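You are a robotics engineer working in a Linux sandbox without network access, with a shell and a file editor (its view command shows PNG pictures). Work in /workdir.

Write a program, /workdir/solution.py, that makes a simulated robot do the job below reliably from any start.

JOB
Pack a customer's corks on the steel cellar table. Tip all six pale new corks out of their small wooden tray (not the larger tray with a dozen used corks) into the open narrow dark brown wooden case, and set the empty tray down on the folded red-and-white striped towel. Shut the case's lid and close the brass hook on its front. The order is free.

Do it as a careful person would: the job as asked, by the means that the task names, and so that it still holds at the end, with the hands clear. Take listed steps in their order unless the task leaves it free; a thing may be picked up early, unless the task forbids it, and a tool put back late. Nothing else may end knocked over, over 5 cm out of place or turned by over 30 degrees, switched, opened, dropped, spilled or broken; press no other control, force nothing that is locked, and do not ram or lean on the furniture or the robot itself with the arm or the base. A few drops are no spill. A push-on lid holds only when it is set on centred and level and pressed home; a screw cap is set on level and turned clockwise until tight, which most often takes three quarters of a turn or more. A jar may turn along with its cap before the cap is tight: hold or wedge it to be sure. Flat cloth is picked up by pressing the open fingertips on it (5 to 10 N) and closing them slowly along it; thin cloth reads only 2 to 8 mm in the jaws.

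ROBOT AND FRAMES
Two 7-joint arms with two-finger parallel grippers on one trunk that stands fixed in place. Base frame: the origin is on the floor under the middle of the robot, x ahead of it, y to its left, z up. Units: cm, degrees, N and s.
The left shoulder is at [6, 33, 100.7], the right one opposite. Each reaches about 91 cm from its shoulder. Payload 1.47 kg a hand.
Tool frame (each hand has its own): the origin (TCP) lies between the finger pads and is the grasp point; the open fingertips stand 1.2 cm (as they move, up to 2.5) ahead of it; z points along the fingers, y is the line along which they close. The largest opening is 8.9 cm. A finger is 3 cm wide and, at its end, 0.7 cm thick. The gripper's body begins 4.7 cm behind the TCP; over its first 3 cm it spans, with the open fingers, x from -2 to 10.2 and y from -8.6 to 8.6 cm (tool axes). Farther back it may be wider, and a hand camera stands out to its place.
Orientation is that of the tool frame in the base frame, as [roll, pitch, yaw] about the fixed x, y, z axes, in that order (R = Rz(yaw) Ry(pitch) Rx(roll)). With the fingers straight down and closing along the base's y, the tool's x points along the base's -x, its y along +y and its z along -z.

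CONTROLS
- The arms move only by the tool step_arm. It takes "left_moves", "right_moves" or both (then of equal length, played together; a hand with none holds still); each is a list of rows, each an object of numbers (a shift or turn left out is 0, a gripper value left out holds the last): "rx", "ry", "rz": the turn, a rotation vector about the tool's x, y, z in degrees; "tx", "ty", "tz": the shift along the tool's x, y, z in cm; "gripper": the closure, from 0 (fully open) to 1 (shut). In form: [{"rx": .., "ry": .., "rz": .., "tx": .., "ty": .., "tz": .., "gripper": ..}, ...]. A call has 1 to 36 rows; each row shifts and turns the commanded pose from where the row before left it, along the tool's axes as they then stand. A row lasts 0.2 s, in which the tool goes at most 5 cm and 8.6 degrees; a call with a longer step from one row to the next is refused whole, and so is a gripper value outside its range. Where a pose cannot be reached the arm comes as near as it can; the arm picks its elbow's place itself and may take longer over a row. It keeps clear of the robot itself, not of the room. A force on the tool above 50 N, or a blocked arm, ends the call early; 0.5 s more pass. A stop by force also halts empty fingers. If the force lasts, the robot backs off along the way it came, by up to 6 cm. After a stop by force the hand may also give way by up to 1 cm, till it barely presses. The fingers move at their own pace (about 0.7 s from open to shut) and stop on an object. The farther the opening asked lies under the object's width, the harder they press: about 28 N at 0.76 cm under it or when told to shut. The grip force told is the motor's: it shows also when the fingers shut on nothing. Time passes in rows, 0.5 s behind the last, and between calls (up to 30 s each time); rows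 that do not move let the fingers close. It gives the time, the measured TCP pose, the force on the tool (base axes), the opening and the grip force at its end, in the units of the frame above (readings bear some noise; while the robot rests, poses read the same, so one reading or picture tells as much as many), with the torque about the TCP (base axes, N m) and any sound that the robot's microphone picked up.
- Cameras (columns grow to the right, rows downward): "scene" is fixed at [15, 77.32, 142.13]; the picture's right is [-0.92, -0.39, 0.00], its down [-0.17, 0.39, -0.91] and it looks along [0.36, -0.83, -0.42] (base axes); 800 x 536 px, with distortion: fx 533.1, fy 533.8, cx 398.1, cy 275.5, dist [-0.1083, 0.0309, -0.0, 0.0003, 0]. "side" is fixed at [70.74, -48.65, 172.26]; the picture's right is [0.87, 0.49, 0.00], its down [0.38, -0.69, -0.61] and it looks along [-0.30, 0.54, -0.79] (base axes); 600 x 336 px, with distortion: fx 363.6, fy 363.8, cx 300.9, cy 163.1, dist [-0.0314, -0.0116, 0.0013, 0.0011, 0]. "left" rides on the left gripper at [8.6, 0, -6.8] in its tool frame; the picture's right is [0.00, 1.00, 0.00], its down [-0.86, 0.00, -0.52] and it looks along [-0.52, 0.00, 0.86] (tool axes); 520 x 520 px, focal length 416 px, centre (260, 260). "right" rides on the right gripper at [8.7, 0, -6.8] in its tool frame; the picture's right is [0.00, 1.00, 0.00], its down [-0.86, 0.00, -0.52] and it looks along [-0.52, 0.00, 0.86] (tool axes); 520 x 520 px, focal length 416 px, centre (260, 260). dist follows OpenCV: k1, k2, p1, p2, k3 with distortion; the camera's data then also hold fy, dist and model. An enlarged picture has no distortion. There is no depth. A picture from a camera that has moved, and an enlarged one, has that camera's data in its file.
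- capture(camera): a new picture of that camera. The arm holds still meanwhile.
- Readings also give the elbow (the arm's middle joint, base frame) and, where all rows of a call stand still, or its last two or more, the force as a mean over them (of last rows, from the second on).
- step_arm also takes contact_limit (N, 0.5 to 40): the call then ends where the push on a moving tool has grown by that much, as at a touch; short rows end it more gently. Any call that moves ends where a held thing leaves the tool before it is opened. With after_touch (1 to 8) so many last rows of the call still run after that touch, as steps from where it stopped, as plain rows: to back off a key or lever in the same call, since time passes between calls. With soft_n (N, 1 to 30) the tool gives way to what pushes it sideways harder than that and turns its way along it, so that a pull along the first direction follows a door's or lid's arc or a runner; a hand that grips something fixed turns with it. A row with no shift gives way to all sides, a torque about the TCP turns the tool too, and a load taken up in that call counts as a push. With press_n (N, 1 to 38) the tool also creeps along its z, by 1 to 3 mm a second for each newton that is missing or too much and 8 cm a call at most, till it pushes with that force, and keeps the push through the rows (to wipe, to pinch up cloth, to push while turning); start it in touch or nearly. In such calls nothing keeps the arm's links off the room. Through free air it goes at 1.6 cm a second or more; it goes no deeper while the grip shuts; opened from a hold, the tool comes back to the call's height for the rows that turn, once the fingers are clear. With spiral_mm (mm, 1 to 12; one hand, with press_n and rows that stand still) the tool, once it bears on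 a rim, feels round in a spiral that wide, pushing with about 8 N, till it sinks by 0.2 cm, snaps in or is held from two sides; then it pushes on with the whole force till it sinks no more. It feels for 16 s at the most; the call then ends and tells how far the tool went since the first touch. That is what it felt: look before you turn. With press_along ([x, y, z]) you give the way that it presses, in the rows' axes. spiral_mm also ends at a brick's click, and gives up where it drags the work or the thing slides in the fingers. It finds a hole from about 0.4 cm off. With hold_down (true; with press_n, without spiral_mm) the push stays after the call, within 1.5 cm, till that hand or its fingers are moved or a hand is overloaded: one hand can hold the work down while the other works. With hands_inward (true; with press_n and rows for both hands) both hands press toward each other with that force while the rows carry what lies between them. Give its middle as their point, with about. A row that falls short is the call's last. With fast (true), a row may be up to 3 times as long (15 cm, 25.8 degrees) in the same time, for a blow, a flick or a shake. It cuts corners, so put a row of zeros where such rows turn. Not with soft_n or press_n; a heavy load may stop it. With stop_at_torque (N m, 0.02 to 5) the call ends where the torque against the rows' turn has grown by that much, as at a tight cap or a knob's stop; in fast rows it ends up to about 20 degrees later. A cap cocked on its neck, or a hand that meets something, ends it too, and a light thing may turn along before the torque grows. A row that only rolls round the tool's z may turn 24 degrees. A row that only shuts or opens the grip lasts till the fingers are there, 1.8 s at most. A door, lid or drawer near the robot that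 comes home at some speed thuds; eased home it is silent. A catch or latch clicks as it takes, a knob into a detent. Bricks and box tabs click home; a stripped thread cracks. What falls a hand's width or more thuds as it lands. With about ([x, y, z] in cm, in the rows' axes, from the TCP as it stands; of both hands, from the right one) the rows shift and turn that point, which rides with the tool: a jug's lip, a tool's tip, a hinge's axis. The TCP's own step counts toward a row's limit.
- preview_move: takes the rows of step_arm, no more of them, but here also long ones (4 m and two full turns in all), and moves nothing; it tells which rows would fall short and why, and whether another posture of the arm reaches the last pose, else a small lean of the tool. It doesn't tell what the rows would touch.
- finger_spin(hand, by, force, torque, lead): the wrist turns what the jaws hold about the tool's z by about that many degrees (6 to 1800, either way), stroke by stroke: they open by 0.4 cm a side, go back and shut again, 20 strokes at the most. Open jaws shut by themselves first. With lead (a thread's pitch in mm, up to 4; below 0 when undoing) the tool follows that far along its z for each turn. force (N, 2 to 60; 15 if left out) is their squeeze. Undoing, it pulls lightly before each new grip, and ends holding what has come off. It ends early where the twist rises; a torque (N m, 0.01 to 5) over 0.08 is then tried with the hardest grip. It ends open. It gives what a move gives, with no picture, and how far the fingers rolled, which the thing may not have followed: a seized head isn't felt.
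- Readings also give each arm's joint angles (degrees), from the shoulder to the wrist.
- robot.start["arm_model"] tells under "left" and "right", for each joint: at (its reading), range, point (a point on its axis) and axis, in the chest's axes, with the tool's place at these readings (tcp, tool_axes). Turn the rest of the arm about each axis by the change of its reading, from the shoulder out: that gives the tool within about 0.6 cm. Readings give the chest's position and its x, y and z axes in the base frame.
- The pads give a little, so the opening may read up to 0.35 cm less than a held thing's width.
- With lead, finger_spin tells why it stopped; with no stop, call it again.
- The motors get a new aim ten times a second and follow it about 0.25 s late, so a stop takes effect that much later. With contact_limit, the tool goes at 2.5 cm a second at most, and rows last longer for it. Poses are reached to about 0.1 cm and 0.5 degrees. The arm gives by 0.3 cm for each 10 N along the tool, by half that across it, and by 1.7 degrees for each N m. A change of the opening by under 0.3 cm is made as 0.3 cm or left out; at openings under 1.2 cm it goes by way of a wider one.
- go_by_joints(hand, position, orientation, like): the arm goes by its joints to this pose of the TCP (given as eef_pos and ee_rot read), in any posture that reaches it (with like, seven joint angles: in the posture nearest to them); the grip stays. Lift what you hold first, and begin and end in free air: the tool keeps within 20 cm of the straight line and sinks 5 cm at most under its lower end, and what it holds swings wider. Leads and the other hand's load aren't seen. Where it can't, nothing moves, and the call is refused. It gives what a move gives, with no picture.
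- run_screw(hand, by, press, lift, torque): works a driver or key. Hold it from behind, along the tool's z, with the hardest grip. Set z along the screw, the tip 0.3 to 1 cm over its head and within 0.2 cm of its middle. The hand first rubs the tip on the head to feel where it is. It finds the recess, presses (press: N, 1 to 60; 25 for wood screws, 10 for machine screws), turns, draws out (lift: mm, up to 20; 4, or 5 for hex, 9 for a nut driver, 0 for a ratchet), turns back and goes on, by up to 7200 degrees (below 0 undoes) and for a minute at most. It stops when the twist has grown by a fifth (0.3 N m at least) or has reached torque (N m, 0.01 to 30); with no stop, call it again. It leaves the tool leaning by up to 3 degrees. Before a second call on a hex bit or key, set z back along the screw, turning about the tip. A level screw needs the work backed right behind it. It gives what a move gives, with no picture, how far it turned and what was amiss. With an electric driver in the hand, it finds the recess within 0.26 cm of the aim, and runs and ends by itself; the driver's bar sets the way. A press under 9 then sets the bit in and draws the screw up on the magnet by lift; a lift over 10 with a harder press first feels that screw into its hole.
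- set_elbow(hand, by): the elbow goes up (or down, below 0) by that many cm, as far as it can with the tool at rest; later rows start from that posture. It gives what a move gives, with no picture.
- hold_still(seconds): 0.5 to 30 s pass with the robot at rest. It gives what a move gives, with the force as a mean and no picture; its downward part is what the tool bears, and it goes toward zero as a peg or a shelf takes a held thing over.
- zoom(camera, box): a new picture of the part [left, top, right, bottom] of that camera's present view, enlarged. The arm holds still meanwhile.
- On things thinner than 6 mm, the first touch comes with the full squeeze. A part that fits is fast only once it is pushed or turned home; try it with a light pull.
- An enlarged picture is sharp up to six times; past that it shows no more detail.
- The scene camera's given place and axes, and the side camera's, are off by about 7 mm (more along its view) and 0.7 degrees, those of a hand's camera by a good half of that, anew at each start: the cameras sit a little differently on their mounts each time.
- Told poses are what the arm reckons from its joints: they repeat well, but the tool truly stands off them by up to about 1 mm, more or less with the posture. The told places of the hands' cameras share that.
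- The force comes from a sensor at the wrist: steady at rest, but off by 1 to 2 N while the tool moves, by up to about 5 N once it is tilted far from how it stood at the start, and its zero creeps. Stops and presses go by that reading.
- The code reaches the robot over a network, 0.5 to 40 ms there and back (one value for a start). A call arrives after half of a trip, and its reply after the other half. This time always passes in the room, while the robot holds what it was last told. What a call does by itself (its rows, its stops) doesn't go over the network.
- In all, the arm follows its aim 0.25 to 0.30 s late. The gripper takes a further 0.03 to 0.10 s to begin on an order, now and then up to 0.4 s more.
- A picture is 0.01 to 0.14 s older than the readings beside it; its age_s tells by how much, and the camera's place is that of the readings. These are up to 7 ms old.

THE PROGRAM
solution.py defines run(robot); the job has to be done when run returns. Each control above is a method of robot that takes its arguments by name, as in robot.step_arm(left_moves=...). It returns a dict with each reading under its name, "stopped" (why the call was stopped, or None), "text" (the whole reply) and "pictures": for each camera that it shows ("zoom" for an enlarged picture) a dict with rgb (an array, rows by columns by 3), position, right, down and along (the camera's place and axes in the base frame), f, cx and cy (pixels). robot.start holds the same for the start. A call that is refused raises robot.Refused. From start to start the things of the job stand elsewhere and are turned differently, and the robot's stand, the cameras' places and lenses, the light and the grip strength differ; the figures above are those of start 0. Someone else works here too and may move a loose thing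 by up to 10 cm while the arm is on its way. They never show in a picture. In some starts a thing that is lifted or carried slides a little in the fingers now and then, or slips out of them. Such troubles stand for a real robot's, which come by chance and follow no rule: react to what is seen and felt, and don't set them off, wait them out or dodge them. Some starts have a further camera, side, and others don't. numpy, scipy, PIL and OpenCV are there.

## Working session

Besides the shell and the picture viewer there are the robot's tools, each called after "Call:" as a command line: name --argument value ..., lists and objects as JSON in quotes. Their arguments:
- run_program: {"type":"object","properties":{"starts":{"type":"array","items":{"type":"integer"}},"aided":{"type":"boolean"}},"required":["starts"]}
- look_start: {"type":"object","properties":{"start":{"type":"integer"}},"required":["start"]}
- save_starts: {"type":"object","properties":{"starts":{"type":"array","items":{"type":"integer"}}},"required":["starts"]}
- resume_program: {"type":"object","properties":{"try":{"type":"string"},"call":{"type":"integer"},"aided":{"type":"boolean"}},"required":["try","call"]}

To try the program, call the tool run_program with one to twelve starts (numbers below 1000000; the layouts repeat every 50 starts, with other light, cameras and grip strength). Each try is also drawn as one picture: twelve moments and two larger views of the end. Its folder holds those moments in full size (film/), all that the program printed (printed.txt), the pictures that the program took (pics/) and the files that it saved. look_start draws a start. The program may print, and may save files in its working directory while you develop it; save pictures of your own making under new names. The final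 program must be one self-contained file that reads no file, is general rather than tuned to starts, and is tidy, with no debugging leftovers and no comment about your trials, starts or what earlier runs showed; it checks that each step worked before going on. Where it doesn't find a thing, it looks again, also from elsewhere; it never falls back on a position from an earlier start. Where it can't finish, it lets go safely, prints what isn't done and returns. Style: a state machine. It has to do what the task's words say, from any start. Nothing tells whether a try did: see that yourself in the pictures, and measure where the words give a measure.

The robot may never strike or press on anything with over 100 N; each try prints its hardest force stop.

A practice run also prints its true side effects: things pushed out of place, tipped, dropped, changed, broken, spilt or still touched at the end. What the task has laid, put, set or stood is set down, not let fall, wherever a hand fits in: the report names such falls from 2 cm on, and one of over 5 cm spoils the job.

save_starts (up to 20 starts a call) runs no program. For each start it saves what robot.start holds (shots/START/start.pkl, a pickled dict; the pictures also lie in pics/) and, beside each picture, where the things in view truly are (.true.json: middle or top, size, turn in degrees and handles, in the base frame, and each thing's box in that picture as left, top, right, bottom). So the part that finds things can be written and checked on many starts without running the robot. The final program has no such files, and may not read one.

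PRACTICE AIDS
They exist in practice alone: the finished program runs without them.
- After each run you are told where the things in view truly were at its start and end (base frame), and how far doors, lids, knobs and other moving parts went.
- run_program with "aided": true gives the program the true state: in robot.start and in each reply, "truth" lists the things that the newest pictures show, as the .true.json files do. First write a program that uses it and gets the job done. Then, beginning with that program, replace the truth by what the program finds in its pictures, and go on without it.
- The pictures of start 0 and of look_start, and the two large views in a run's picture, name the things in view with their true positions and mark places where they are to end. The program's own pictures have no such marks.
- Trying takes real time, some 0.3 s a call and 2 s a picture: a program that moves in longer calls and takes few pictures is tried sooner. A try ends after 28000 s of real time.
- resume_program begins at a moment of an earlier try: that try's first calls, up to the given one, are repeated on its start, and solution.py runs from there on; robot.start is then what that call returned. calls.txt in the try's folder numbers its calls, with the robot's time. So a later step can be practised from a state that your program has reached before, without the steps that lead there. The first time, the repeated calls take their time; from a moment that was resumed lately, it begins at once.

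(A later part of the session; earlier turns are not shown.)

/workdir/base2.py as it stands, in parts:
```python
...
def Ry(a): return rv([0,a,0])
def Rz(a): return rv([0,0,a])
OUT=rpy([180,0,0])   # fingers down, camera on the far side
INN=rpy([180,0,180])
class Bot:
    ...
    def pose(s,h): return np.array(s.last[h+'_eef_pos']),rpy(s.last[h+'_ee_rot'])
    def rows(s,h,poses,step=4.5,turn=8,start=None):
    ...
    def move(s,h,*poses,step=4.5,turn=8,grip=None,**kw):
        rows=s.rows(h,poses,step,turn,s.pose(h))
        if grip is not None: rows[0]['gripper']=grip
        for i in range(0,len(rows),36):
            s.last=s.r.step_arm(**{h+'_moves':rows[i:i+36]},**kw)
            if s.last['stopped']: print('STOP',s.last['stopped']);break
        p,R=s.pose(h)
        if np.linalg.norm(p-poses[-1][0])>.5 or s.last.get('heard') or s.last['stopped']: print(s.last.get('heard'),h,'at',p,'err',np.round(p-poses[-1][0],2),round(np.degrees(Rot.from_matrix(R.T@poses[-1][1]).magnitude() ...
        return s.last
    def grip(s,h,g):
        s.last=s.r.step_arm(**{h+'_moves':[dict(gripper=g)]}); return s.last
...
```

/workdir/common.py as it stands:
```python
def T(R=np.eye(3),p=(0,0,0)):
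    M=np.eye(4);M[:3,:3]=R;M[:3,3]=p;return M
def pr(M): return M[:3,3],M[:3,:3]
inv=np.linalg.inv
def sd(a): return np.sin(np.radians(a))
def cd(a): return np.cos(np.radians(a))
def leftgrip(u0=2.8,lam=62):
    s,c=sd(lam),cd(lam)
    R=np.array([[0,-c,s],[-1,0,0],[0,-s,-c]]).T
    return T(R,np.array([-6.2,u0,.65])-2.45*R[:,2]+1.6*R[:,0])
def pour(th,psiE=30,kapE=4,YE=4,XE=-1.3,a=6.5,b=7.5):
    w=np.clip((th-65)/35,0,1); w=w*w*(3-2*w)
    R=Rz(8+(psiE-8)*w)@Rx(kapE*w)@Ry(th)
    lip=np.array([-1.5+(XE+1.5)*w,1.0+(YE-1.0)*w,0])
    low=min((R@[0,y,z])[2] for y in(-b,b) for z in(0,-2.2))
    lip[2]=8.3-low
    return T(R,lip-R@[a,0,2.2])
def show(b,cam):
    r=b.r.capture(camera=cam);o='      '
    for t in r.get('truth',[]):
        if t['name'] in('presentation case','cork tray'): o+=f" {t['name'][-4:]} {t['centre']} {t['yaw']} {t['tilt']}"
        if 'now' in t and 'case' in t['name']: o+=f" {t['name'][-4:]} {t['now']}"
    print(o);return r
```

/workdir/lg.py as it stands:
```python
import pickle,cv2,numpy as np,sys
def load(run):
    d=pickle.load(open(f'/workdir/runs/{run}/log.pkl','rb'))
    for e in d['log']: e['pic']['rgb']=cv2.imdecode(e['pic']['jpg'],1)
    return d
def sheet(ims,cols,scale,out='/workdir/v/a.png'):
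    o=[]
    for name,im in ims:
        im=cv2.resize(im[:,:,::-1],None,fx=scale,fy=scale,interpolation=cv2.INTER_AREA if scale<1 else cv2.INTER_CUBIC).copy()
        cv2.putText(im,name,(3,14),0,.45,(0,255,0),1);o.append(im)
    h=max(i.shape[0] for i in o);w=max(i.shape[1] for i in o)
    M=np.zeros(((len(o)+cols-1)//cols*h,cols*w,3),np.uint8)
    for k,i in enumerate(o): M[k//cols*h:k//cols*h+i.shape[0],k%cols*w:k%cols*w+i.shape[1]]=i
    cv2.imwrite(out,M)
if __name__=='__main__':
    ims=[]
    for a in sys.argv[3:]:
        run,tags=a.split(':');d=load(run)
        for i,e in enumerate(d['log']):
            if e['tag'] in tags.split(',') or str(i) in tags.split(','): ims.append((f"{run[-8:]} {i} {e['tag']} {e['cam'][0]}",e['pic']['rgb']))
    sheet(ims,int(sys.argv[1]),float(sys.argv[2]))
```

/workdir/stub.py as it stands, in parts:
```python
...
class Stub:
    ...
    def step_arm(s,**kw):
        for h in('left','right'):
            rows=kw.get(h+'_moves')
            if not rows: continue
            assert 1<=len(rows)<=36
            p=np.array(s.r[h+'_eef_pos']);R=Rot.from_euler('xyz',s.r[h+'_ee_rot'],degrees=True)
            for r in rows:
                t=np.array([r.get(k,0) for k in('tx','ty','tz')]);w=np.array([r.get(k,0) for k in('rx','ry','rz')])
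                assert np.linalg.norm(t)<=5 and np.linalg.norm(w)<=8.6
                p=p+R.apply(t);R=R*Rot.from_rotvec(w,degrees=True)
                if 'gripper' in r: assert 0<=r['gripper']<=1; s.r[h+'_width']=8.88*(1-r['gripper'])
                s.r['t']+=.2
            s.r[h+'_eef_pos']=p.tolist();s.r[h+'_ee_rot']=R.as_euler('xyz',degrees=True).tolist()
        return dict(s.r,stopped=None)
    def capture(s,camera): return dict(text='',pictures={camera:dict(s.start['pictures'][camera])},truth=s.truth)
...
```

```bash
cd /workdir && cat > proto3.py <<'E'
import pickle
LOG=[];PREV={}
def note(b,tag,cam):
    r=b.r.capture(camera=cam)
    pic=dict(r['pictures'][cam]); pic['jpg']=cv2.imencode('.png',pic.pop('rgb'))[1]
    LOG.append(dict(tag=tag,cam=cam,pic=pic,truth=r['truth'],t=b.last['t'],holder=b.holder,read={k:v for k,v in b.last.items() if k not in('pictures','truth','text','arm_model')}))
    o=''
    for t in r['truth']:
        n=t['name']
        if n in('presentation case','folded tea towel') or (n=='cork tray' and b.holder is None):
            v=np.r_[t['centre'],t['yaw']/5,t['tilt']/5]
            if n in PREV and np.abs(v-PREV[n]).max()>0.35: o+=f" {n[-5:]} MOVED {t['centre']} {t['yaw']} {t['tilt']}"
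            PREV[n]=v
        if n=='cork tray' and b.holder:
            PREV.pop(n,0)
            h,G=b.holder; M=T(*b.pose(h)[::-1])@inv(G); d=inv(M)@np.r_[t['centre'],1]-[0,0,1.1,1]
            tl=np.degrees(np.arccos(np.clip(M[2,2],-1,1)))
            v=np.r_[d[:3],(tl-t['tilt'])/8]
            if np.abs(v-PREV.get('in',0)).max()>0.3: o+=f" inhand {np.round(d[:3],1)} tilt {t['tilt']} vs {tl:.0f} w {b.last[h+'_width']}";PREV['in']=v
    if o: print(tag,b.last['t'],o)
    for t in r['truth']: b.T[t['name']]=t
    return r
def run(robot):
    try: go(robot)
    finally: pickle.dump(dict(start={k:v for k,v in robot.start.items() if k!='pictures'},log=LOG),open('log.pkl','wb'))
def block(x,y,z,F=np.eye(4)): return F,np.array([x[0],y[0],z[0]]),np.array([x[1],y[1],z[1]])
def cloud(bs):
    o=[]
    for F,lo,hi in bs:
        g=np.stack(np.meshgrid(*[np.linspace(a,c,2+int(c-a)) for a,c in zip(lo,hi)]),-1).reshape(-1,3);o.append(g@F[:3,:3].T+F[:3,3])
    return np.vstack(o)
ap=lambda M,P:P@M[:3,:3].T+M[:3,3]
def gap(P,bs): return min(np.linalg.norm(np.maximum(0,np.maximum(lo-Q,Q-hi)),axis=1).min() for F,lo,hi in bs for Q in[ap(inv(F),P)])
HAND=cloud([block((-3.3,3.3),(-6,6),(-15,-4.7)),block((-5.9,-3.3),(-2.5,2.5),(-12.5,-8.4)),block((3.3,11.6),(-1.3,1.3),(-10,-6.5)),block((-1.6,1.6),(-2.2,2.2),(-4.7,2.4))])
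CASEB=[block((-5.5,5.5),(-12.5,12.5),(0,7.5)),block((-8.4,-5.5),(-2,6),(2,7.3)),block((-13,0),(-12.5,12.5),(0,1.6),T(Ry(105),[5.7,0,7.5]))]
TRAYC=cloud([block((-7.5,7.5),(-6.5,6.5),(0,2.2))])
def wallframe(H,inward):
    k=max(range(4),key=lambda k:(H[:3,:3]@Rz(90*k))[:,0]@inward)
    return H@T(Rz(90*k))@T(p=[-(7.2,6.2)[k%2],0,0]),k%2==0
def pinch(u,lean,side):
    s,c=sd(lean),cd(lean)
    R=np.array([[0,side*c,s],[side,0,0],[0,side*s,-c]]).T
    return T(R,np.array([0,u,.68+1.6*s])-2.47*R[:,2])
def ease(f,n): return [f(s*s*(3-2*s)) for s in np.arange(1,n+1)/n]
def go(robot):
    b=Bot(robot); b.T={}; b.holder=None
    up=lambda M,d:T(p=[0,0,d])@M
    cur=lambda h:T(*b.pose(h)[::-1])
    getC=lambda:T(Rz(b.T['presentation case']['yaw']+90),b.T['presentation case']['centre'][:2]+[88])
    getH=lambda:T(Rz(b.T['cork tray']['yaw']),np.array(b.T['cork tray']['centre'])-[0,0,1.1])
    held=lambda h:0.35<b.last[h+'_width']<1.1
    def hold(h,H): b.holder=(h,inv(H)@cur(h));PREV['in']=0
    note(b,'start','right');note(b,'start','left')
    b.move('left',([42,16,120],INN));note(b,'survey','left')
    b.grip('left',1);note(b,'survey_shut','left')
    b.move('right',([42,-20,120],INN));note(b,'survey','right')
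    b.grip('right',1);note(b,'survey_shut','right')
    for attempt in range(4):
        C=getC();b.holder=None
        def plan():
            W,short=wallframe(getH(),C[:3,0]);return W@pinch(0 if short else -2.25,0,1),short
        G,short=plan()
        b.move('right',pr(up(G@T(p=[0,3,0]),20)),grip=0.82);note(b,'above','right')
        for k in range(3):
            G,short=plan()
            b.move('right',pr(up(G@T(p=[0,3,0]),13)),grip=0.82);note(b,'near','right')
            G,short=plan()
            b.move('right',pr(up(G,5)),step=3);note(b,'close','right')
            if np.allclose(plan()[0],G,atol=.2):break
        b.move('right',pr(G),step=1,contact_limit=5)
        b.grip('right',1);H=getH();hold('right',H);GR=b.holder[1];note(b,'gripped','right')
        L=inv(C)@H;R0=L[:3,:3];p=L[:3,3].copy();p[2]=1.8
        ext=lambda R:np.abs(R[:2,:2])@[7.5,6.5]
        goal=np.array([min(p[0],4.8-ext(R0)[0]),max(p[1],-14.3-ext(R0)[1]),1.8])
        clear=lambda p:gap(np.vstack([ap(T(R0,p),TRAYC),ap(T(R0,p)@GR,HAND)]),CASEB)
        path=[p]
        while np.linalg.norm(goal-p)>.3:
            d=np.clip(goal-p,-.5,.5)
            for m in(d*[0,1,0],d*[1,0,0]):
                if np.abs(m).max()>.01 and clear(p+m)>=min(1.5,clear(p))-1e-6: p=p+m;break
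            else: print('boxed in');break
            path.append(p)
        path=path[::4]+[p]
        yaw0=np.degrees(np.arctan2(R0[1,0],R0[0,0]));wy=np.degrees(np.arctan2(*(inv(C)@G)[[1,0],1]))
        turn=(90 if short else 0)-wy
        P=[T(R0,q) for q in path]+ease(lambda s:T(R0,p+[0,0,8.7*s]),5)
        b.move('right',pr(C@T(R0,path[0]-[0,0,1.1])@GR),*[pr(C@M@GR) for M in P]);note(b,'lifted','right')
        if held('right'):
            def over(s):
                R=Rz(turn*np.clip((s-.25)/.75,0,1))@R0;k=min(1,s/.55)
                return T(R,[p[0]+(4.8-ext(R)[0]-p[0])*min(1,s/.25) if s<.25 else 4.8-ext(R)[0],p[1]+(-6.5-p[1])*k,10.5])
            b.move('right',*[pr(C@M@GR) for M in ease(over,26 if short else 14)]);note(b,'over','right')
        if held('right'): break
        print('LOST',b.last['t']);b.holder=None
        q,R=b.pose('right');b.move('right',(np.r_[q[:2],116],R),([42,-20,120],INN),grip=.82);note(b,'lost','right')
        if b.T['cork tray']['tilt']>5 or b.T['cork tray']['centre'][2]>90: print('tray at',b.T['cork tray']);return
    S=C@over(1)
    b.move('right',pr(up(S,-3.6)@GR),step=.5,contact_limit=4);note(b,'rested','right')
    high=(cur('right')@inv(GR))[2,3]-95.5;print('rest high',round(high,2))
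    if high>.3 or not short:
        b.grip('right',.82);b.holder=None;note(b,'released','right')
        G=wallframe(getH(),C[:3,1])[0]@pinch(0,0,1)
        if not short:
            b.move('right',pr(up(cur('right'),6)),step=2);note(b,'regrip0','right')
            b.move('right',pr(up(G@T(p=[0,3,0]),12)));note(b,'regrip1','right')
            G=wallframe(getH(),C[:3,1])[0]@pinch(0,0,1)
            b.move('right',pr(up(G,5)),step=3)
        b.move('right',pr(G),step=1,contact_limit=5);b.grip('right',1);hold('right',getH());note(b,'regripped','right')
    H=getH();W=wallframe(H,C[:3,0])[0];G=W@pinch(2.05,62,-1);H=W@T(p=[6.2,0,0]);GL=inv(H)@G
    b.move('left',pr(up(G@T(p=[0,-2.5,-9]),6)),grip=0.82);note(b,'take_far','left')
    b.move('left',pr(G@T(p=[0,0,-4])),step=2);note(b,'take_near','left')
    b.move('left',pr(G),step=1,contact_limit=4)
    b.grip('left',1)
    if not held('left'): print('left missed');return
    b.grip('right',0.82);b.holder=('left',GL);PREV['in']=0;note(b,'taken','left')
    b.move('right',pr(up(cur('right'),6)),step=2)
    p,R=b.pose('right')
    b.move('right',(p+[-3,-9,8],Rz(-90)@INN),([C[0,3]-8,C[1,3]-14,116],Rz(35)@Ry(-45)@OUT),grip=0)
    note(b,'watch','right');C=getC()
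    b.move('left',pr(up(G,1)),pr(up(G,2.5)),pr(C@pour(15)@GL),step=1.8,turn=4);note(b,'pour15','right');note(b,'pour15','left')
    for lo,hi in((15,60),(60,115)):
        b.move('left',*[pr(C@pour(th)@GL) for th in np.arange(lo+2.5,hi+1,2.5)]);note(b,f'pour{hi}','left')
    note(b,'pour115','right')
    b.move('left',*[pr(C@pour(th)@GL) for th in np.arange(110,59,-5)],pr(C@T(p=[-3,6,11])@GL));note(b,'poured','right');note(b,'poured','left')
    if not held('left'): print('left lost');return
    w=b.T['folded tea towel'];W=T(np.eye(3),w['centre'][:2]+[89.7])
    b.move('left',pr(T(p=[C[0,3]-3,max(W[1,3],C[1,3]+22),99])@GL),pr(up(W,6)@GL),step=3.5);note(b,'over_towel','left')
    if not held('left'): print('left lost');return
    w=b.T['folded tea towel'];W=T(np.eye(3),w['centre'][:2]+[89.7])
    b.move('left',pr(up(W,2.5)@GL),step=2)
    b.last=robot.step_arm(left_moves=b.rows('left',[pr(up(W,-1)@GL)],.4,8,b.pose('left')),contact_limit=3);note(b,'low_towel','left')
    b.grip('left',0.8);b.holder=None
    b.move('left',pr(cur('left')@T(p=[0,0,-5])),step=1.5)
    p,R=b.pose('left'); b.move('left',(p+[0,0,12],R),grip=0);note(b,'placed','left')
    b.move('right',([C[0,3]-5,C[1,3]-3,114],Rz(15)@Ry(-45)@OUT));r=note(b,'count','right');C=getC()
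    K=np.array([(inv(C)@np.r_[t['centre'],1])[:3] for t in r['truth'] if t['name']=='new cork'])
    print('corks in',((np.abs(K)<[5,12,7]).all(1)).sum())
E
sed -n '/^    be=lambda/,$p' proto2.py >> proto3.py
sed -i "s/    if s.last\['stopped'\]: print('STOP',s.last\['stopped'\]);break/    if s.last['stopped']: break/; s/if np.linalg.norm(p-poses\[-1\]\[0\])>.5 or s.last.get('heard') or s.last\['stopped'\]: print(.*/if (np.linalg.norm(p-poses[-1][0])>.5 or s.last['stopped']) and kw.get('step',0)!=.5: print(h,s.last['t'],'err',np.round(p-poses[-1][0],1),(s.last['stopped'] or '')[:60])/" base2.py
sed -i "s/    if r.get('heard') or r\['stopped'\] or np.abs(r\[h+'_force'\]).max()>3: print(.*/    if r.get('heard') or r['stopped'] or np.abs(r[h+'_force']).max()>3: print('lid',r[h+'_force'],r.get('heard'),r['stopped'])/" lidfn.py
cat base2.py common.py lidfn.py proto3.py > solution.py
sed -i "s/s.r\[h+'_width'\]=8.88\*(1-r\['gripper'\])/s.r[h+'_width']=max(.6,8.88*(1-r['gripper']))/" stub.py
for i in 2 8 17 0; do python3 stub.py $i 2>&1| grep -v inhand | tail -3; done
```

```text
rest high -0.6
corks in 0
lid 105.0 hook 70.0
rest high -0.6
corks in 0
lid 105.0 hook 70.0
rest high -0.6
corks in 0
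lid 105.0 hook 70.0
rest high -0.6
corks in 0
lid 105.0 hook 70.0
```

Call:
run_program --starts '[2,4,3,28,8,17,9,10,11,12]' --aided true

```text
start 2: the program ran to its end; ended at 108 s after 85 calls; force stops 0; side effects: none; picture: runs/012_start2/film.png
truly, at the start (base frame, cm): cork tray middle [65.3, -27.1, 89.1], turned 102.0 degrees; presentation case middle [53.4, -2.0, 91.7], turned -90.0 degrees; new cork middle [69.0, -30.9, 90.8], turned 52.0 degrees; new cork middle [68.0, -26.5, 90.8], turned 105.0 degrees; new cork middle [67.1, -22.1, 90.8], turned 158.0 degrees; new cork middle [63.5, -32.1, 90.8], turned 87.0 degrees; new cork middle [62.6, -27.7, 90.8], turned -176.0 degrees; new cork middle [61.6, -23.3, 90.8], turned -43.0 degrees; folded tea towel middle [53.4, 20.0, 88.8], turned 90.0 degrees; sommelier case lid middle [61.4, -2.1, 100.9], turned to 105.0 degrees (shut 0.0, open 105.0); sommelier case hook middle [46.9, -0.4, 92.6], turned to 70.0 degrees (shut 0.0, open 70.0); measuring jug middle [49.9, -43.0, 95.2], turned -90.0 degrees
truly, at the end (base frame, cm): cork tray middle [53.4, 19.9, 90.8], turned 90.0 degrees; presentation case middle [53.5, -2.0, 91.7], turned -90.0 degrees; new cork middle [54.7, -6.2, 89.8], turned 101.0 degrees; new cork middle [56.8, 4.5, 89.8], turned 0.0 degrees; new cork middle [50.9, 5.4, 90.9], turned 37.0 degrees; new cork middle [54.8, 0.0, 89.8], turned -24.0 degrees; new cork middle [51.3, 1.8, 89.8], turned -71.0 degrees; new cork middle [54.4, 7.6, 90.9], turned -149.0 degrees; folded tea towel middle [53.4, 20.0, 88.8], turned 90.0 degrees; sommelier case lid middle [53.4, -2.1, 96.3], turned to -0.0 degrees (shut 0.0, open 105.0); sommelier case hook middle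 [46.9, -1.6, 94.1], turned to 0.0 degrees (shut 0.0, open 70.0); used cork middle [79.9, 16.0, 90.8], turned -22.0 degrees; used cork middle [79.9, 10.0, 90.8], turned -171.0 degrees; used cork middle [85.9, 16.0, 90.8], turned -12.0 degrees; used cork middle [79.9, 4.0, 90.8], turned -95.0 degrees; used cork middle [79.9, -2.0, 90.8], turned -48.0 degrees
truly, parts that move: sommelier case lid turns from 0 (shut) to 105 (open) degrees: 105 at the start, -0 to 105 on the way, -0 at the end; sommelier case hook turns from 0 (shut) to 70 (open) degrees: 70 at the start, -0 to 70 on the way, 0 at the end; cork mill drawer slides from 0 (shut) to 120 (open) mm: 0 at the start, 0 to 0 on the way, 0 at the end; cork mill rear roller turns from 0 (shut) to 360 (open) degrees: 0 at the start, 0 to 0 on the way, 0 at the end; cork mill crank turns from 0 (shut) to 360 (open) degrees: 0 at the start, 0 to 0 on the way, 0 at the end
lifted 17.3  inhand [-0.1 -0.  -0.4] tilt 3 vs 0 w 0.61
right 23.0 err [-0.  -0.1  0.8] stopped in row 8 (right hand): the force on the tool changed
rested 23.0  inhand [ 0.  -0.  -0.2] tilt 0 vs 1 w 0.61
rest high 0.24
pour115 59.6  inhand [-0.  -0.  -0.5] tilt 115 vs 115 w 0.61
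poured 64.1  inhand [ 0.   0.  -0.6] tilt 7 vs 1 w 0.61
low_towel 69.4  inhand [-0.  -0.1 -0.2] tilt 0 vs 0 w 0.61
corks in 6
lid [-0.1, -0.3, 0.4] thud None
lid -0.0 hook 0.0

start 4: the program ran to its end; ended at 107 s after 85 calls; force stops 0; side effects: none; picture: runs/012_start4/film.png
truly, at the start (base frame, cm): cork tray middle [59.2, -30.5, 89.1], turned 90.0 degrees; presentation case middle [63.4, -7.0, 91.7], turned -90.0 degrees; new cork middle [62.0, -35.0, 90.8], turned 40.0 degrees; new cork middle [62.0, -30.5, 90.8], turned 93.0 degrees; new cork middle [62.0, -26.0, 90.8], turned 146.0 degrees; new cork middle [56.4, -35.0, 90.8], turned 75.0 degrees; new cork middle [56.4, -30.5, 90.8], turned 172.0 degrees; new cork middle [56.4, -26.0, 90.8], turned -55.0 degrees; folded tea towel middle [63.4, 15.0, 88.8], turned 90.0 degrees; sommelier case lid middle [71.4, -7.0, 100.9], turned to 105.0 degrees (shut 0.0, open 105.0); sommelier case hook middle [56.9, -5.4, 92.6], turned to 70.0 degrees (shut 0.0, open 70.0)
truly, at the end (base frame, cm): cork tray middle [63.4, 14.9, 90.8], turned 90.0 degrees; presentation case middle [63.4, -7.0, 91.7], turned -90.0 degrees; new cork middle [65.0, -2.6, 89.8], turned -176.0 degrees; new cork middle [65.4, -6.3, 89.8], turned 98.0 degrees; new cork middle [65.7, 1.4, 89.8], turned 77.0 degrees; new cork middle [64.8, -10.4, 89.8], turned 175.0 degrees; new cork middle [62.4, -13.8, 89.8], turned -160.0 degrees; new cork middle [60.5, -3.7, 89.8], turned -166.0 degrees; folded tea towel middle [63.4, 15.0, 88.8], turned 90.0 degrees; sommelier case lid middle [63.3, -7.1, 96.3], turned to -0.0 degrees (shut 0.0, open 105.0); sommelier case hook middle [56.9, -6.6, 94.1], turned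 to 0.0 degrees (shut 0.0, open 70.0); used cork middle [89.9, 11.0, 90.8], turned -22.0 degrees; used cork middle [89.9, 5.0, 90.8], turned -171.0 degrees; used cork middle [95.9, 11.0, 90.8], turned -12.0 degrees; used cork middle [89.9, -1.0, 90.8], turned -95.0 degrees; used cork middle [89.9, -7.0, 90.8], turned -48.0 degrees
truly, parts that move: sommelier case lid turns from 0 (shut) to 105 (open) degrees: 105 at the start, -0 to 105 on the way, -0 at the end; sommelier case hook turns from 0 (shut) to 70 (open) degrees: 70 at the start, -0 to 70 on the way, 0 at the end; cork mill front roller turns from 0 (shut) to 360 (open) degrees: 0 at the start, 0 to 0 on the way, 0 at the end; cork mill drawer slides from 0 (shut) to 120 (open) mm: 0 at the start, 0 to 0 on the way, 0 at the end; cork mill rear roller turns from 0 (shut) to 360 (open) degrees: 0 at the start, 0 to 0 on the way, 0 at the end; cork mill crank turns from 0 (shut) to 360 (open) degrees: 0 at the start, 0 to 0 on the way, 0 at the end
right 22.9 err [ 0.  -0.   0.6] stopped in row 8 (right hand): the force on the tool changed
rest high 0.01
pour15 49.9  inhand [-0.1 -0.  -0.5] tilt 17 vs 15 w 0.59
pour115 59.1  inhand [-0.   0.  -0.4] tilt 114 vs 114 w 0.59
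poured 63.6  inhand [-0.1  0.  -0.4] tilt 6 vs 1 w 0.59
low_towel 68.8  inhand [ 0.1 -0.  -0.1] tilt 0 vs 0 w 0.59
corks in 6
lid [1.0, 0.3, 0.9] thud None
lid -0.0 hook 0.0

start 3: the program ran to its end; ended at 105 s after 80 calls; force stops 0; side effects: none; picture: runs/012_start3/film.png
truly, at the start (base frame, cm): cork tray middle [64.8, -32.0, 89.1], turned 7.0 degrees; presentation case middle [59.0, -8.5, 91.7], turned -90.0 degrees; new cork middle [60.7, -35.4, 90.8], turned -42.0 degrees; new cork middle [65.2, -34.8, 90.8], turned 10.0 degrees; new cork middle [69.6, -34.2, 90.8], turned 63.0 degrees; new cork middle [60.0, -29.8, 90.8], turned -7.0 degrees; new cork middle [64.4, -29.2, 90.8], turned 89.0 degrees; new cork middle [68.9, -28.6, 90.8], turned -138.0 degrees; folded tea towel middle [55.2, 16.5, 88.8], turned -108.0 degrees; sommelier case lid middle [67.0, -8.6, 100.9], turned to 105.0 degrees (shut 0.0, open 105.0); sommelier case hook middle [52.5, -6.9, 92.6], turned to 70.0 degrees (shut 0.0, open 70.0)
truly, at the end (base frame, cm): cork tray middle [55.2, 16.6, 90.8], turned 90.0 degrees; presentation case middle [59.1, -8.5, 91.7], turned -90.0 degrees; new cork middle [62.2, -5.6, 90.8], turned 173.0 degrees; new cork middle [60.5, -9.4, 89.8], turned -106.0 degrees; new cork middle [56.8, 2.1, 89.9], turned -90.0 degrees; new cork middle [56.9, -15.0, 89.8], turned -25.0 degrees; new cork middle [61.6, -2.8, 89.8], turned -90.0 degrees; new cork middle [57.3, -0.6, 90.9], turned 159.0 degrees; folded tea towel middle [55.2, 16.5, 88.8], turned -108.0 degrees; sommelier case lid middle [59.0, -8.6, 96.3], turned to -0.0 degrees (shut 0.0, open 105.0); sommelier case hook middle [52.5, -8.1, 94.1], turned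 to 0.0 degrees (shut 0.0, open 70.0); used cork middle [85.5, 9.5, 90.8], turned -22.0 degrees; used cork middle [85.5, -8.5, 90.8], turned -48.0 degrees; used cork middle [85.5, -2.5, 90.8], turned -95.0 degrees
truly, parts that move: sommelier case lid turns from 0 (shut) to 105 (open) degrees: 105 at the start, -0 to 105 on the way, -0 at the end; sommelier case hook turns from 0 (shut) to 70 (open) degrees: 70 at the start, -0 to 70 on the way, 0 at the end; cork mill drawer slides from 0 (shut) to 120 (open) mm: 0 at the start, 0 to 0 on the way, 0 at the end; cork mill rear roller turns from 0 (shut) to 360 (open) degrees: 0 at the start, 0 to 0 on the way, 0 at the end; cork mill crank turns from 0 (shut) to 360 (open) degrees: 0 at the start, 0 to 0 on the way, 0 at the end
over 23.3  inhand [-0.  -0.1 -0.4] tilt 1 vs 0 w 0.59
right 25.6 err [ 0.  -0.1  1. ] stopped in row 8 (right hand): the force on the tool changed
rest high 0.39
poured 59.5  inhand [ 0.   0.1 -0.4] tilt 3 vs 0 w 0.59
low_towel 65.0  inhand [-0.   0.1 -0.1] tilt 0 vs 1 w 0.59
corks in 6
lid -0.0 hook 0.0

start 28: the program ran to its end; ended at 101 s after 75 calls; force stops 0; side effects: none; picture: runs/012_start28/film.png
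truly, at the start (base frame, cm): cork tray middle [59.0, -33.8, 89.1], turned -180.0 degrees; presentation case middle [50.8, -12.2, 91.7], turned -80.0 degrees; new cork middle [63.5, -31.0, 90.8], turned 130.0 degrees; new cork middle [59.0, -31.0, 90.8], turned -177.0 degrees; new cork middle [54.5, -31.0, 90.8], turned -124.0 degrees; new cork middle [63.5, -36.6, 90.8], turned 165.0 degrees; new cork middle [59.0, -36.6, 90.8], turned -99.0 degrees; new cork middle [54.5, -36.6, 90.8], turned 35.0 degrees; folded tea towel middle [63.0, 14.3, 88.8], turned 94.0 degrees; sommelier case lid middle [58.7, -10.9, 100.9], turned to 105.0 degrees (shut 0.0, open 105.0); sommelier case hook middle [44.1, -11.7, 92.6], turned to 70.0 degrees (shut 0.0, open 70.0)
truly, at the end (base frame, cm): cork tray middle [63.0, 14.2, 90.8], turned -91.0 degrees; presentation case middle [50.9, -12.4, 91.7], turned -80.0 degrees; new cork middle [49.6, -6.0, 89.8], turned 61.0 degrees; new cork middle [47.6, -9.4, 89.8], turned -17.0 degrees; new cork middle [53.9, -10.8, 89.8], turned 10.0 degrees; new cork middle [52.9, -7.4, 90.9], turned -57.0 degrees; new cork middle [51.0, -12.1, 89.8], turned -3.0 degrees; new cork middle [51.2, -17.2, 89.8], turned -114.0 degrees; folded tea towel middle [63.0, 14.3, 88.8], turned 94.0 degrees; sommelier case lid middle [50.8, -12.5, 96.3], turned to -0.0 degrees (shut 0.0, open 105.0); sommelier case hook middle [44.4, -13.1, 94.1], turned to 0.0 degrees (shut 0.0, open 70.0); used cork middle [85.5, 6.2, 90.8], turned -22.0 degrees; used cork middle [85.5, 0.2, 90.8], turned -171.0 degrees; used cork middle [91.5, 6.2, 90.8], turned -12.0 degrees; used cork middle [85.5, -5.8, 90.8], turned -95.0 degrees; used cork middle [91.5, 0.2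, 90.8], turned -50.0 degrees
truly, parts that move: sommelier case lid turns from 0 (shut) to 105 (open) degrees: 105 at the start, -0 to 105 on the way, -0 at the end; sommelier case hook turns from 0 (shut) to 70 (open) degrees: 70 at the start, -0 to 70 on the way, 0 at the end; cork mill front roller turns from 0 (shut) to 360 (open) degrees: 0 at the start, 0 to 0 on the way, 0 at the end; cork mill drawer slides from 0 (shut) to 120 (open) mm: 0 at the start, 0 to 0 on the way, 0 at the end; cork mill rear roller turns from 0 (shut) to 360 (open) degrees: 0 at the start, 0 to 0 on the way, 0 at the end; cork mill crank turns from 0 (shut) to 360 (open) degrees: 0 at the start, 0 to 0 on the way, 0 at the end
right 25.8 err [-0.  -0.   0.6] stopped in row 8 (right hand): the force on the tool changed
rest high 0.07
corks in 6
lid -0.0 hook 0.0

start 8: the program ran to its end; ended at 101 s after 75 calls; force stops 0; side effects: none; picture: runs/012_start8/film.png
truly, at the start (base frame, cm): cork tray middle [59.8, -35.7, 89.1], turned -2.0 degrees; presentation case middle [45.4, -7.0, 91.7], turned -90.0 degrees; new cork middle [55.2, -38.3, 90.8], turned -52.0 degrees; new cork middle [59.7, -38.5, 90.8], turned 1.0 degrees; new cork middle [64.2, -38.6, 90.8], turned 54.0 degrees; new cork middle [55.4, -32.7, 90.8], turned -17.0 degrees; new cork middle [59.9, -32.9, 90.8], turned 80.0 degrees; new cork middle [64.4, -33.0, 90.8], turned -147.0 degrees; folded tea towel middle [45.4, 15.0, 88.8], turned 90.0 degrees; sommelier case lid middle [53.4, -7.1, 100.9], turned to 105.0 degrees (shut 0.0, open 105.0); sommelier case hook middle [38.9, -5.4, 92.6], turned to 70.0 degrees (shut 0.0, open 70.0); measuring jug middle [41.9, -47.9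, 95.2], turned -90.0 degrees
truly, at the end (base frame, cm): cork tray middle [45.3, 14.9, 90.8], turned 90.0 degrees; presentation case middle [45.4, -7.1, 91.7], turned -90.0 degrees; new cork middle [47.7, -10.6, 89.8], turned 102.0 degrees; new cork middle [47.9, -7.0, 89.8], turned 88.0 degrees; new cork middle [47.7, 1.4, 89.8], turned 133.0 degrees; new cork middle [48.2, -9.6, 92.0], turned -177.0 degrees; new cork middle [47.7, -0.4, 91.8], turned 9.0 degrees; new cork middle [48.0, -2.5, 89.8], turned -31.0 degrees; folded tea towel middle [45.4, 15.0, 88.8], turned 90.0 degrees; sommelier case lid middle [45.3, -7.2, 96.3], turned to -0.0 degrees (shut 0.0, open 105.0); sommelier case hook middle [38.9, -6.6, 94.1], turned to 0.0 degrees (shut 0.0, open 70.0); used cork middle [71.9, 11.0, 90.8], turned -22.0 degrees; used cork middle [71.9, 5.0, 90.8], turned -171.0 degrees; used cork middle [77.9, 11.0, 90.8], turned -12.0 degrees; used cork middle [71.9, -1.0, 90.8], turned -95.0 degrees; used cork middle [71.9, -7.0, 90.8], turned -48.0 degrees
truly, parts that move: sommelier case lid turns from 0 (shut) to 105 (open) degrees: 105 at the start, -0 to 105 on the way, -0 at the end; sommelier case hook turns from 0 (shut) to 70 (open) degrees: 70 at the start, -0 to 70 on the way, 0 at the end; cork mill front roller turns from 0 (shut) to 360 (open) degrees: 0 at the start, 0 to 0 on the way, 0 at the end; cork mill drawer slides from 0 (shut) to 120 (open) mm: 0 at the start, 0 to 0 on the way, 0 at the end; cork mill rear roller turns from 0 (shut) to 360 (open) degrees: 0 at the start, 0 to 0 on the way, 0 at the end; cork mill crank turns from 0 (shut) to 360 (open) degrees: 0 at the start, 0 to 0 on the way, 0 at the end
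right 27.0 err [0.1 0.1 0.6] stopped in row 8 (right hand): the force on the tool changed
rest high 0.07
corks in 6
lid -0.0 hook 0.0

start 17: the program ran to its end; ended at 138 s after 111 calls; force stops 0; side effects: none; picture: runs/012_start17/film.png
truly, at the start (base frame, cm): cork tray middle [57.7, -22.7, 89.1], turned -72.0 degrees; presentation case middle [45.3, 3.0, 91.7], turned -90.0 degrees; new cork middle [53.7, -19.3, 90.8], turned -122.0 degrees; new cork middle [55.0, -23.5, 90.8], turned -70.0 degrees; new cork middle [56.4, -27.8, 90.8], turned -17.0 degrees; new cork middle [59.0, -17.6, 90.8], turned -87.0 degrees; new cork middle [60.4, -21.9, 90.8], turned 9.0 degrees; new cork middle [61.7, -26.1, 90.8], turned 142.0 degrees; folded tea towel middle [45.3, 25.0, 88.8], turned 90.0 degrees; sommelier case lid middle [53.3, 2.9, 100.9], turned to 105.0 degrees (shut 0.0, open 105.0); sommelier case hook middle [38.8, 4.6, 92.6], turned to 70.0 degrees (shut 0.0, open 70.0)
truly, at the end (base frame, cm): cork tray middle [45.3, 25.0, 90.8], turned -90.0 degrees; presentation case middle [45.3, 2.9, 91.7], turned -90.0 degrees; new cork middle [41.7, 10.7, 89.8], turned -178.0 degrees; new cork middle [45.6, 12.6, 89.9], turned -62.0 degrees; new cork middle [43.2, 1.4, 89.8], turned 86.0 degrees; new cork middle [46.9, 9.6, 89.8], turned -78.0 degrees; new cork middle [47.8, 4.7, 89.8], turned -89.0 degrees; new cork middle [47.8, 0.0, 89.8], turned 87.0 degrees; folded tea towel middle [45.3, 25.0, 88.8], turned 90.0 degrees; sommelier case lid middle [45.3, 2.8, 96.3], turned to -0.0 degrees (shut 0.0, open 105.0); sommelier case hook middle [38.8, 3.3, 94.1], turned to 0.0 degrees (shut 0.0, open 70.0); used cork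 middle [71.8, 21.0, 90.8], turned -22.0 degrees; used cork middle [71.8, 15.0, 90.8], turned -171.0 degrees; used cork middle [77.8, 21.0, 90.8], turned -12.0 degrees; used cork middle [71.8, 9.0, 90.8], turned -95.0 degrees; used cork middle [71.8, 3.0, 90.8], turned -48.0 degrees
truly, parts that move: sommelier case lid turns from 0 (shut) to 105 (open) degrees: 105 at the start, -0 to 105 on the way, -0 at the end; sommelier case hook turns from 0 (shut) to 70 (open) degrees: 70 at the start, -0 to 70 on the way, 0 at the end; cork mill front roller turns from 0 (shut) to 360 (open) degrees: 0 at the start, 0 to 0 on the way, 0 at the end; cork mill drawer slides from 0 (shut) to 120 (open) mm: 0 at the start, 0 to 0 on the way, 0 at the end; cork mill rear roller turns from 0 (shut) to 360 (open) degrees: 0 at the start, 0 to 0 on the way, 0 at the end; cork mill crank turns from 0 (shut) to 360 (open) degrees: 0 at the start, 0 to 0 on the way, 0 at the end
right 17.2 err [12.5 -0.  -8.8] stopped in row 6 (right hand): the held thing left the tool;
lifted 17.2  inhand [ 3.1  2.9 -1.8] tilt 0 vs 0 w 0.0
LOST 17.2
right 31.0 err [12.4  0.  -8.7] stopped in row 6 (right hand): the held thing left the tool;
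lifted 31.0  inhand [ 3.   3.  -1.8] tilt 0 vs 0 w 0.0
LOST 31.0
right 53.2 err [-0.   0.   0.6] stopped in row 8 (right hand): the force on the tool changed
rest high 0.02
corks in 6
lid [0.1, -0.4, -0.3] thud None
lid -0.0 hook 0.0

start 9: the program ran to its end; ended at 99 s after 75 calls; force stops 0; side effects: none; picture: runs/012_start9/film.png
truly, at the start (base frame, cm): cork tray middle [63.9, -29.0, 89.1], turned 180.0 degrees; presentation case middle [63.9, -7.0, 91.7], turned -90.0 degrees; new cork middle [68.4, -26.2, 90.8], turned 130.0 degrees; new cork middle [63.9, -26.2, 90.8], turned -177.0 degrees; new cork middle [59.4, -26.2, 90.8], turned -124.0 degrees; new cork middle [68.4, -31.8, 90.8], turned 165.0 degrees; new cork middle [63.9, -31.8, 90.8], turned -99.0 degrees; new cork middle [59.4, -31.8, 90.8], turned 35.0 degrees; folded tea towel middle [61.4, 17.1, 88.8], turned 96.0 degrees; sommelier case lid middle [71.9, -7.1, 100.9], turned to 105.0 degrees (shut 0.0, open 105.0); sommelier case hook middle [57.4, -5.4, 92.6], turned to 70.0 degrees (shut 0.0, open 70.0)
truly, at the end (base frame, cm): cork tray middle [61.4, 17.1, 90.8], turned -90.0 degrees; presentation case middle [63.9, -7.2, 91.7], turned -90.0 degrees; new cork middle [67.4, 2.9, 90.9], turned -73.0 degrees; new cork middle [67.0, -7.9, 90.7], turned -170.0 degrees; new cork middle [61.0, -2.3, 89.9], turned -21.0 degrees; new cork middle [64.8, -3.0, 89.8], turned 100.0 degrees; new cork middle [63.1, 2.0, 89.8], turned -170.0 degrees; new cork middle [66.0, -11.1, 89.9], turned 92.0 degrees; folded tea towel middle [61.4, 17.1, 88.8], turned 96.0 degrees; sommelier case lid middle [63.9, -7.2, 96.3], turned to -0.0 degrees (shut 0.0, open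 105.0); sommelier case hook middle [57.4, -6.7, 94.1], turned to 0.0 degrees (shut 0.0, open 70.0); used cork middle [90.4, 11.0, 90.8], turned -22.0 degrees; used cork middle [90.4, 5.0, 90.8], turned -171.0 degrees; used cork middle [90.4, -7.0, 90.8], turned -48.0 degrees
truly, parts that move: sommelier case lid turns from 0 (shut) to 105 (open) degrees: 105 at the start, -0 to 105 on the way, -0 at the end; sommelier case hook turns from 0 (shut) to 70 (open) degrees: 70 at the start, -0 to 70 on the way, 0 at the end; cork mill front roller turns from 0 (shut) to 360 (open) degrees: 0 at the start, 0 to 0 on the way, 0 at the end; cork mill drawer slides from 0 (shut) to 120 (open) mm: 0 at the start, 0 to 0 on the way, 0 at the end; cork mill rear roller turns from 0 (shut) to 360 (open) degrees: 0 at the start, 0 to 0 on the way, 0 at the end; cork mill crank turns from 0 (shut) to 360 (open) degrees: 0 at the start, 0 to 0 on the way, 0 at the end
right 24.9 err [ 0.  -0.1  0.6] stopped in row 8 (right hand): the force on the tool changed
rest high 0.04
corks in 6
lid [-0.1, 1.3, -1.9] thud None
lid -0.0 hook 0.0

start 10: the program ran to its end; ended at 103 s after 80 calls; force stops 0; side effects: none; picture: runs/012_start10/film.png
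truly, at the start (base frame, cm): cork tray middle [62.2, -24.0, 89.1], turned -180.0 degrees; presentation case middle [62.2, -2.0, 91.7], turned -90.0 degrees; new cork middle [66.7, -21.2, 90.8], turned 130.0 degrees; new cork middle [62.2, -21.2, 90.8], turned -177.0 degrees; new cork middle [57.7, -21.2, 90.8], turned -124.0 degrees; new cork middle [66.7, -26.8, 90.8], turned 165.0 degrees; new cork middle [62.2, -26.8, 90.8], turned -99.0 degrees; new cork middle [57.7, -26.8, 90.8], turned 35.0 degrees; folded tea towel middle [62.2, 20.0, 88.8], turned 90.0 degrees; sommelier case lid middle [70.2, -2.0, 100.9], turned to 105.0 degrees (shut 0.0, open 105.0); sommelier case hook middle [55.7, -0.4, 92.6], turned to 70.0 degrees (shut 0.0, open 70.0)
truly, at the end (base frame, cm): cork tray middle [62.2, 19.9, 90.8], turned -90.0 degrees; presentation case middle [62.3, -2.2, 91.7], turned -89.0 degrees; new cork middle [61.6, 6.7, 89.8], turned -63.0 degrees; new cork middle [65.6, 7.3, 91.0], turned -24.0 degrees; new cork middle [64.8, -10.5, 89.8], turned -174.0 degrees; new cork middle [64.2, 2.9, 89.8], turned -95.0 degrees; new cork middle [64.3, 0.0, 90.9], turned -140.0 degrees; new cork middle [64.2, -3.9, 89.8], turned 69.0 degrees; folded tea towel middle [62.2, 20.0, 88.8], turned 90.0 degrees; sommelier case lid middle [62.2, -2.2, 96.3], turned to -0.0 degrees (shut 0.0, open 105.0); sommelier case hook middle [55.7, -1.8, 94.1], turned to 0.0 degrees (shut 0.0, open 70.0); used cork middle [88.7, 16.0, 90.8], turned -22.0 degrees; used cork middle [88.7, 10.0, 90.8], turned -171.0 degrees; used cork middle [94.7, 16.0, 90.8], turned -12.0 degrees; used cork middle [88.7, 4.0, 90.8], turned -95.0 degrees; used cork middle [88.7, -2.0, 90.8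], turned -48.0 degrees
truly, parts that move: sommelier case lid turns from 0 (shut) to 105 (open) degrees: 105 at the start, -0 to 105 on the way, -0 at the end; sommelier case hook turns from 0 (shut) to 70 (open) degrees: 70 at the start, -0 to 70 on the way, 0 at the end; cork mill front roller turns from 0 (shut) to 360 (open) degrees: 0 at the start, 0 to 0 on the way, 0 at the end; cork mill drawer slides from 0 (shut) to 120 (open) mm: 0 at the start, 0 to 0 on the way, 0 at the end; cork mill rear roller turns from 0 (shut) to 360 (open) degrees: 0 at the start, 0 to 0 on the way, 0 at the end; cork mill crank turns from 0 (shut) to 360 (open) degrees: 0 at the start, 0 to 0 on the way, 0 at the end
over 23.7  inhand [ 0.  -0.  -0.9] tilt 2 vs 0 w 0.6
right 25.8 err [0.1 0.  1.3] stopped in row 8 (right hand): the force on the tool changed
rest high 0.74
corks in 6
lid [0.1, -0.1, -0.1] thud None
lid -0.0 hook 0.0

start 11: the program ran to its end; ended at 102 s after 75 calls; force stops 0; side effects: none; picture: runs/012_start11/film.png
truly, at the start (base frame, cm): cork tray middle [50.8, -24.0, 89.1], turned -180.0 degrees; presentation case middle [50.8, -2.0, 91.7], turned -90.0 degrees; new cork middle [55.3, -21.2, 90.8], turned 130.0 degrees; new cork middle [50.8, -21.2, 90.8], turned -177.0 degrees; new cork middle [46.3, -21.2, 90.8], turned -124.0 degrees; new cork middle [55.3, -26.8, 90.8], turned 165.0 degrees; new cork middle [50.8, -26.8, 90.8], turned -99.0 degrees; new cork middle [46.3, -26.8, 90.8], turned 35.0 degrees; folded tea towel middle [50.8, 20.0, 88.8], turned 90.0 degrees; sommelier case lid middle [58.8, -2.0, 100.9], turned to 105.0 degrees (shut 0.0, open 105.0); sommelier case hook middle [44.3, -0.4, 92.6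], turned to 70.0 degrees (shut 0.0, open 70.0); measuring jug middle [47.3, -42.9, 95.2], turned -90.0 degrees
truly, at the end (base frame, cm): cork tray middle [50.8, 19.8, 90.8], turned -90.0 degrees; presentation case middle [50.8, -2.1, 91.7], turned -90.0 degrees; new cork middle [50.5, 4.6, 90.9], turned 153.0 degrees; new cork middle [54.2, 0.3, 91.0], turned -178.0 degrees; new cork middle [49.0, 1.2, 89.8], turned -173.0 degrees; new cork middle [51.6, -2.9, 89.8], turned 84.0 degrees; new cork middle [52.9, 2.2, 89.8], turned 109.0 degrees; new cork middle [53.3, -5.5, 89.9], turned 96.0 degrees; folded tea towel middle [50.8, 20.0, 88.8], turned 90.0 degrees; sommelier case lid middle [50.8, -2.2, 96.3], turned to -0.0 degrees (shut 0.0, open 105.0); sommelier case hook middle [44.3, -1.7, 94.1], turned to 0.0 degrees (shut 0.0, open 70.0); used cork middle [77.3, 16.0, 90.8], turned -22.0 degrees; used cork middle [77.3, 10.0, 90.8], turned -171.0 degrees; used cork middle [83.3, 16.0, 90.8], turned -12.0 degrees; used cork middle [77.3, 4.0, 90.8], turned -95.0 degrees; used cork middle [77.3, -2.0, 90.8], turned -48.0 degrees
truly, parts that move: sommelier case lid turns from 0 (shut) to 105 (open) degrees: 105 at the start, -0 to 105 on the way, -0 at the end; sommelier case hook turns from 0 (shut) to 70 (open) degrees: 70 at the start, -0 to 70 on the way, 0 at the end; cork mill front roller turns from 0 (shut) to 360 (open) degrees: 0 at the start, 0 to 0 on the way, 0 at the end; cork mill drawer slides from 0 (shut) to 120 (open) mm: 0 at the start, 0 to 0 on the way, 0 at the end
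right 24.9 err [-0.  -0.   0.6] stopped in row 8 (right hand): the force on the tool changed
rest high 0.02
corks in 6
lid [-0.1, -0.1, -0.1] thud None
lid -0.0 hook 0.0

start 12: the program ran to its end; ended at 102 s after 75 calls; force stops 0; side effects: none; picture: runs/012_start12/film.png
truly, at the start (base frame, cm): cork tray middle [63.5, -19.0, 89.1], turned 180.0 degrees; presentation case middle [63.5, 3.0, 91.7], turned -90.0 degrees; new cork middle [68.0, -16.2, 90.8], turned 130.0 degrees; new cork middle [63.5, -16.2, 90.8], turned -177.0 degrees; new cork middle [59.0, -16.2, 90.8], turned -124.0 degrees; new cork middle [68.0, -21.8, 90.8], turned 165.0 degrees; new cork middle [63.5, -21.8, 90.8], turned -99.0 degrees; new cork middle [59.0, -21.8, 90.8], turned 35.0 degrees; folded tea towel middle [63.5, 25.0, 88.8], turned 90.0 degrees; sommelier case lid middle [71.5, 2.9, 100.9], turned to 105.0 degrees (shut 0.0, open 105.0); sommelier case hook middle [57.0, 4.6, 92.6], turned to 70.0 degrees (shut 0.0, open 70.0)
truly, at the end (base frame, cm): cork tray middle [63.4, 24.8, 90.8], turned -90.0 degrees; presentation case middle [63.5, 3.0, 91.7], turned -90.0 degrees; new cork middle [67.1, 7.8, 90.8], turned 11.0 degrees; new cork middle [61.2, 12.4, 89.8], turned 54.0 degrees; new cork middle [59.9, 7.9, 89.9], turned -1.0 degrees; new cork middle [65.0, 5.9, 89.8], turned 60.0 degrees; new cork middle [64.6, 3.4, 89.8], turned -119.0 degrees; new cork middle [64.6, 0.1, 89.8], turned 86.0 degrees; folded tea towel middle [63.5, 25.0, 88.8], turned 90.0 degrees; sommelier case lid middle [63.5, 2.9, 96.3], turned to -0.0 degrees (shut 0.0, open 105.0); sommelier case hook middle [57.0, 3.4, 94.1], turned to 0.0 degrees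 (shut 0.0, open 70.0); used cork middle [90.0, 21.0, 90.8], turned -22.0 degrees; used cork middle [90.0, 15.0, 90.8], turned -171.0 degrees; used cork middle [96.0, 21.0, 90.8], turned -12.0 degrees; used cork middle [90.0, 9.0, 90.8], turned -95.0 degrees; used cork middle [90.0, 3.0, 90.8], turned -48.0 degrees
truly, parts that move: sommelier case lid turns from 0 (shut) to 105 (open) degrees: 105 at the start, -0 to 105 on the way, -0 at the end; sommelier case hook turns from 0 (shut) to 70 (open) degrees: 70 at the start, -0 to 70 on the way, 0 at the end; cork mill front roller turns from 0 (shut) to 360 (open) degrees: 0 at the start, 0 to 0 on the way, 0 at the end; cork mill drawer slides from 0 (shut) to 120 (open) mm: 0 at the start, 0 to 0 on the way, 0 at the end; cork mill rear roller turns from 0 (shut) to 360 (open) degrees: 0 at the start, 0 to 0 on the way, 0 at the end; cork mill crank turns from 0 (shut) to 360 (open) degrees: 0 at the start, 0 to 0 on the way, 0 at the end
right 26.2 err [ 0.  -0.   0.7] stopped in row 8 (right hand): the force on the tool changed
rest high 0.12
corks in 6
lid -0.0 hook 0.0
```

```bash
cd /workdir && python3 lg.py 4 0.7 012_start17:close,gripped,lifted,lost
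python3 - <<'E'
import lg
d=lg.load('012_start17')
for e in d['log'][6:26]:
    t=[t for t in e['truth'] if t['name']=='cork tray']
    r=e['read']
    print(e['tag'],e['t'],r['right_eef_pos'],r['right_width'],r['right_gripper_force'],r['right_force'],t and (t[0]['centre'],t[0]['yaw'],t[0]['tilt']))
E
```

```text
above 9.9 [55.43, -25.79, 111.12] 1.6 0.0 [-0.1, 0.3, 0.3] ([57.7, -22.7, 89.1], -72.0, 0)
near 10.9 [55.29, -25.8, 104.17] 1.6 0.1 [0.0, 0.4, 0.7] ([57.7, -22.7, 89.1], -72.0, 0)
close 12.1 [52.49, -26.79, 96.16] 1.6 0.0 [-0.3, -0.3, 0.2] ([57.7, -22.7, 89.1], -72.0, 0)
gripped 15.7 [52.51, -26.74, 91.11] 0.6 20.5 [-0.9, -0.5, 0.5] ([57.8, -22.7, 89.1], -72.0, 0)
lifted 17.2 [48.96, -24.52, 92.84] 0.0 17.1 [-0.2, -0.1, -0.2] ([57.9, -22.5, 89.1], -72.0, 0)
lost 21.0 [41.98, -19.97, 120.04] 1.6 0.0 [0.0, 0.1, -0.2] ([57.9, -22.5, 89.1], -72.0, 0)
above 23.6 [55.58, -25.62, 111.04] 1.6 0.1 [0.0, -0.2, 0.2] ([57.9, -22.5, 89.1], -72.0, 0)
near 24.6 [55.49, -25.67, 104.26] 1.6 0.0 [-0.4, -0.1, 0.4] ([57.9, -22.5, 89.1], -72.0, 0)
close 25.8 [52.7, -26.56, 96.09] 1.6 0.0 [0.1, -0.1, 0.1] ([57.9, -22.5, 89.1], -72.0, 0)
gripped 29.3 [52.73, -26.55, 91.1] 0.6 20.3 [-0.8, 0.3, 0.4] ([58.0, -22.4, 89.1], -72.0, 0)
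lifted 31.0 [49.14, -24.46, 92.93] 0.0 17.5 [0.0, 0.1, 0.4] ([58.1, -22.3, 89.1], -73.0, 0)
lost 34.8 [42.01, -19.94, 120.0] 1.6 0.1 [-0.3, -0.1, 0.1] ([58.1, -22.3, 89.1], -73.0, 0)
above 37.4 [55.7, -25.47, 111.07] 1.6 0.0 [-0.5, 0.2, 0.3] ([58.1, -22.3, 89.1], -73.0, 0)
near 38.5 [55.54, -25.34, 104.13] 1.6 0.1 [0.0, 0.1, -0.3] ([58.1, -22.3, 89.1], -73.0, 0)
close 39.9 [52.88, -26.24, 96.1] 1.6 0.1 [-0.2, 0.2, 0.2] ([58.1, -22.3, 89.1], -73.0, 0)
gripped 43.4 [52.82, -26.27, 91.19] 0.6 21.4 [-0.8, -0.2, 0.3] ([58.2, -22.3, 89.1], -73.0, 0)
lifted 47.5 [36.38, -24.35, 101.7] 0.6 21.0 [-0.2, 0.0, -2.1] ([41.7, -20.4, 99.5], -73.0, 1)
over 50.8 [37.35, -5.74, 101.73] 0.6 20.8 [0.0, -0.1, -1.7] ([43.5, -3.4, 99.6], -90.0, 0)
rested 53.2 [37.36, -5.73, 98.72] 0.6 20.2 [-0.4, 0.0, -1.1] ([43.6, -3.5, 96.6], -90.0, 0)
released 54.2 [37.37, -5.73, 98.73] 1.6 0.0 [-0.4, -0.3, 0.0] ([43.6, -3.5, 96.6], -90.0, 0)
```

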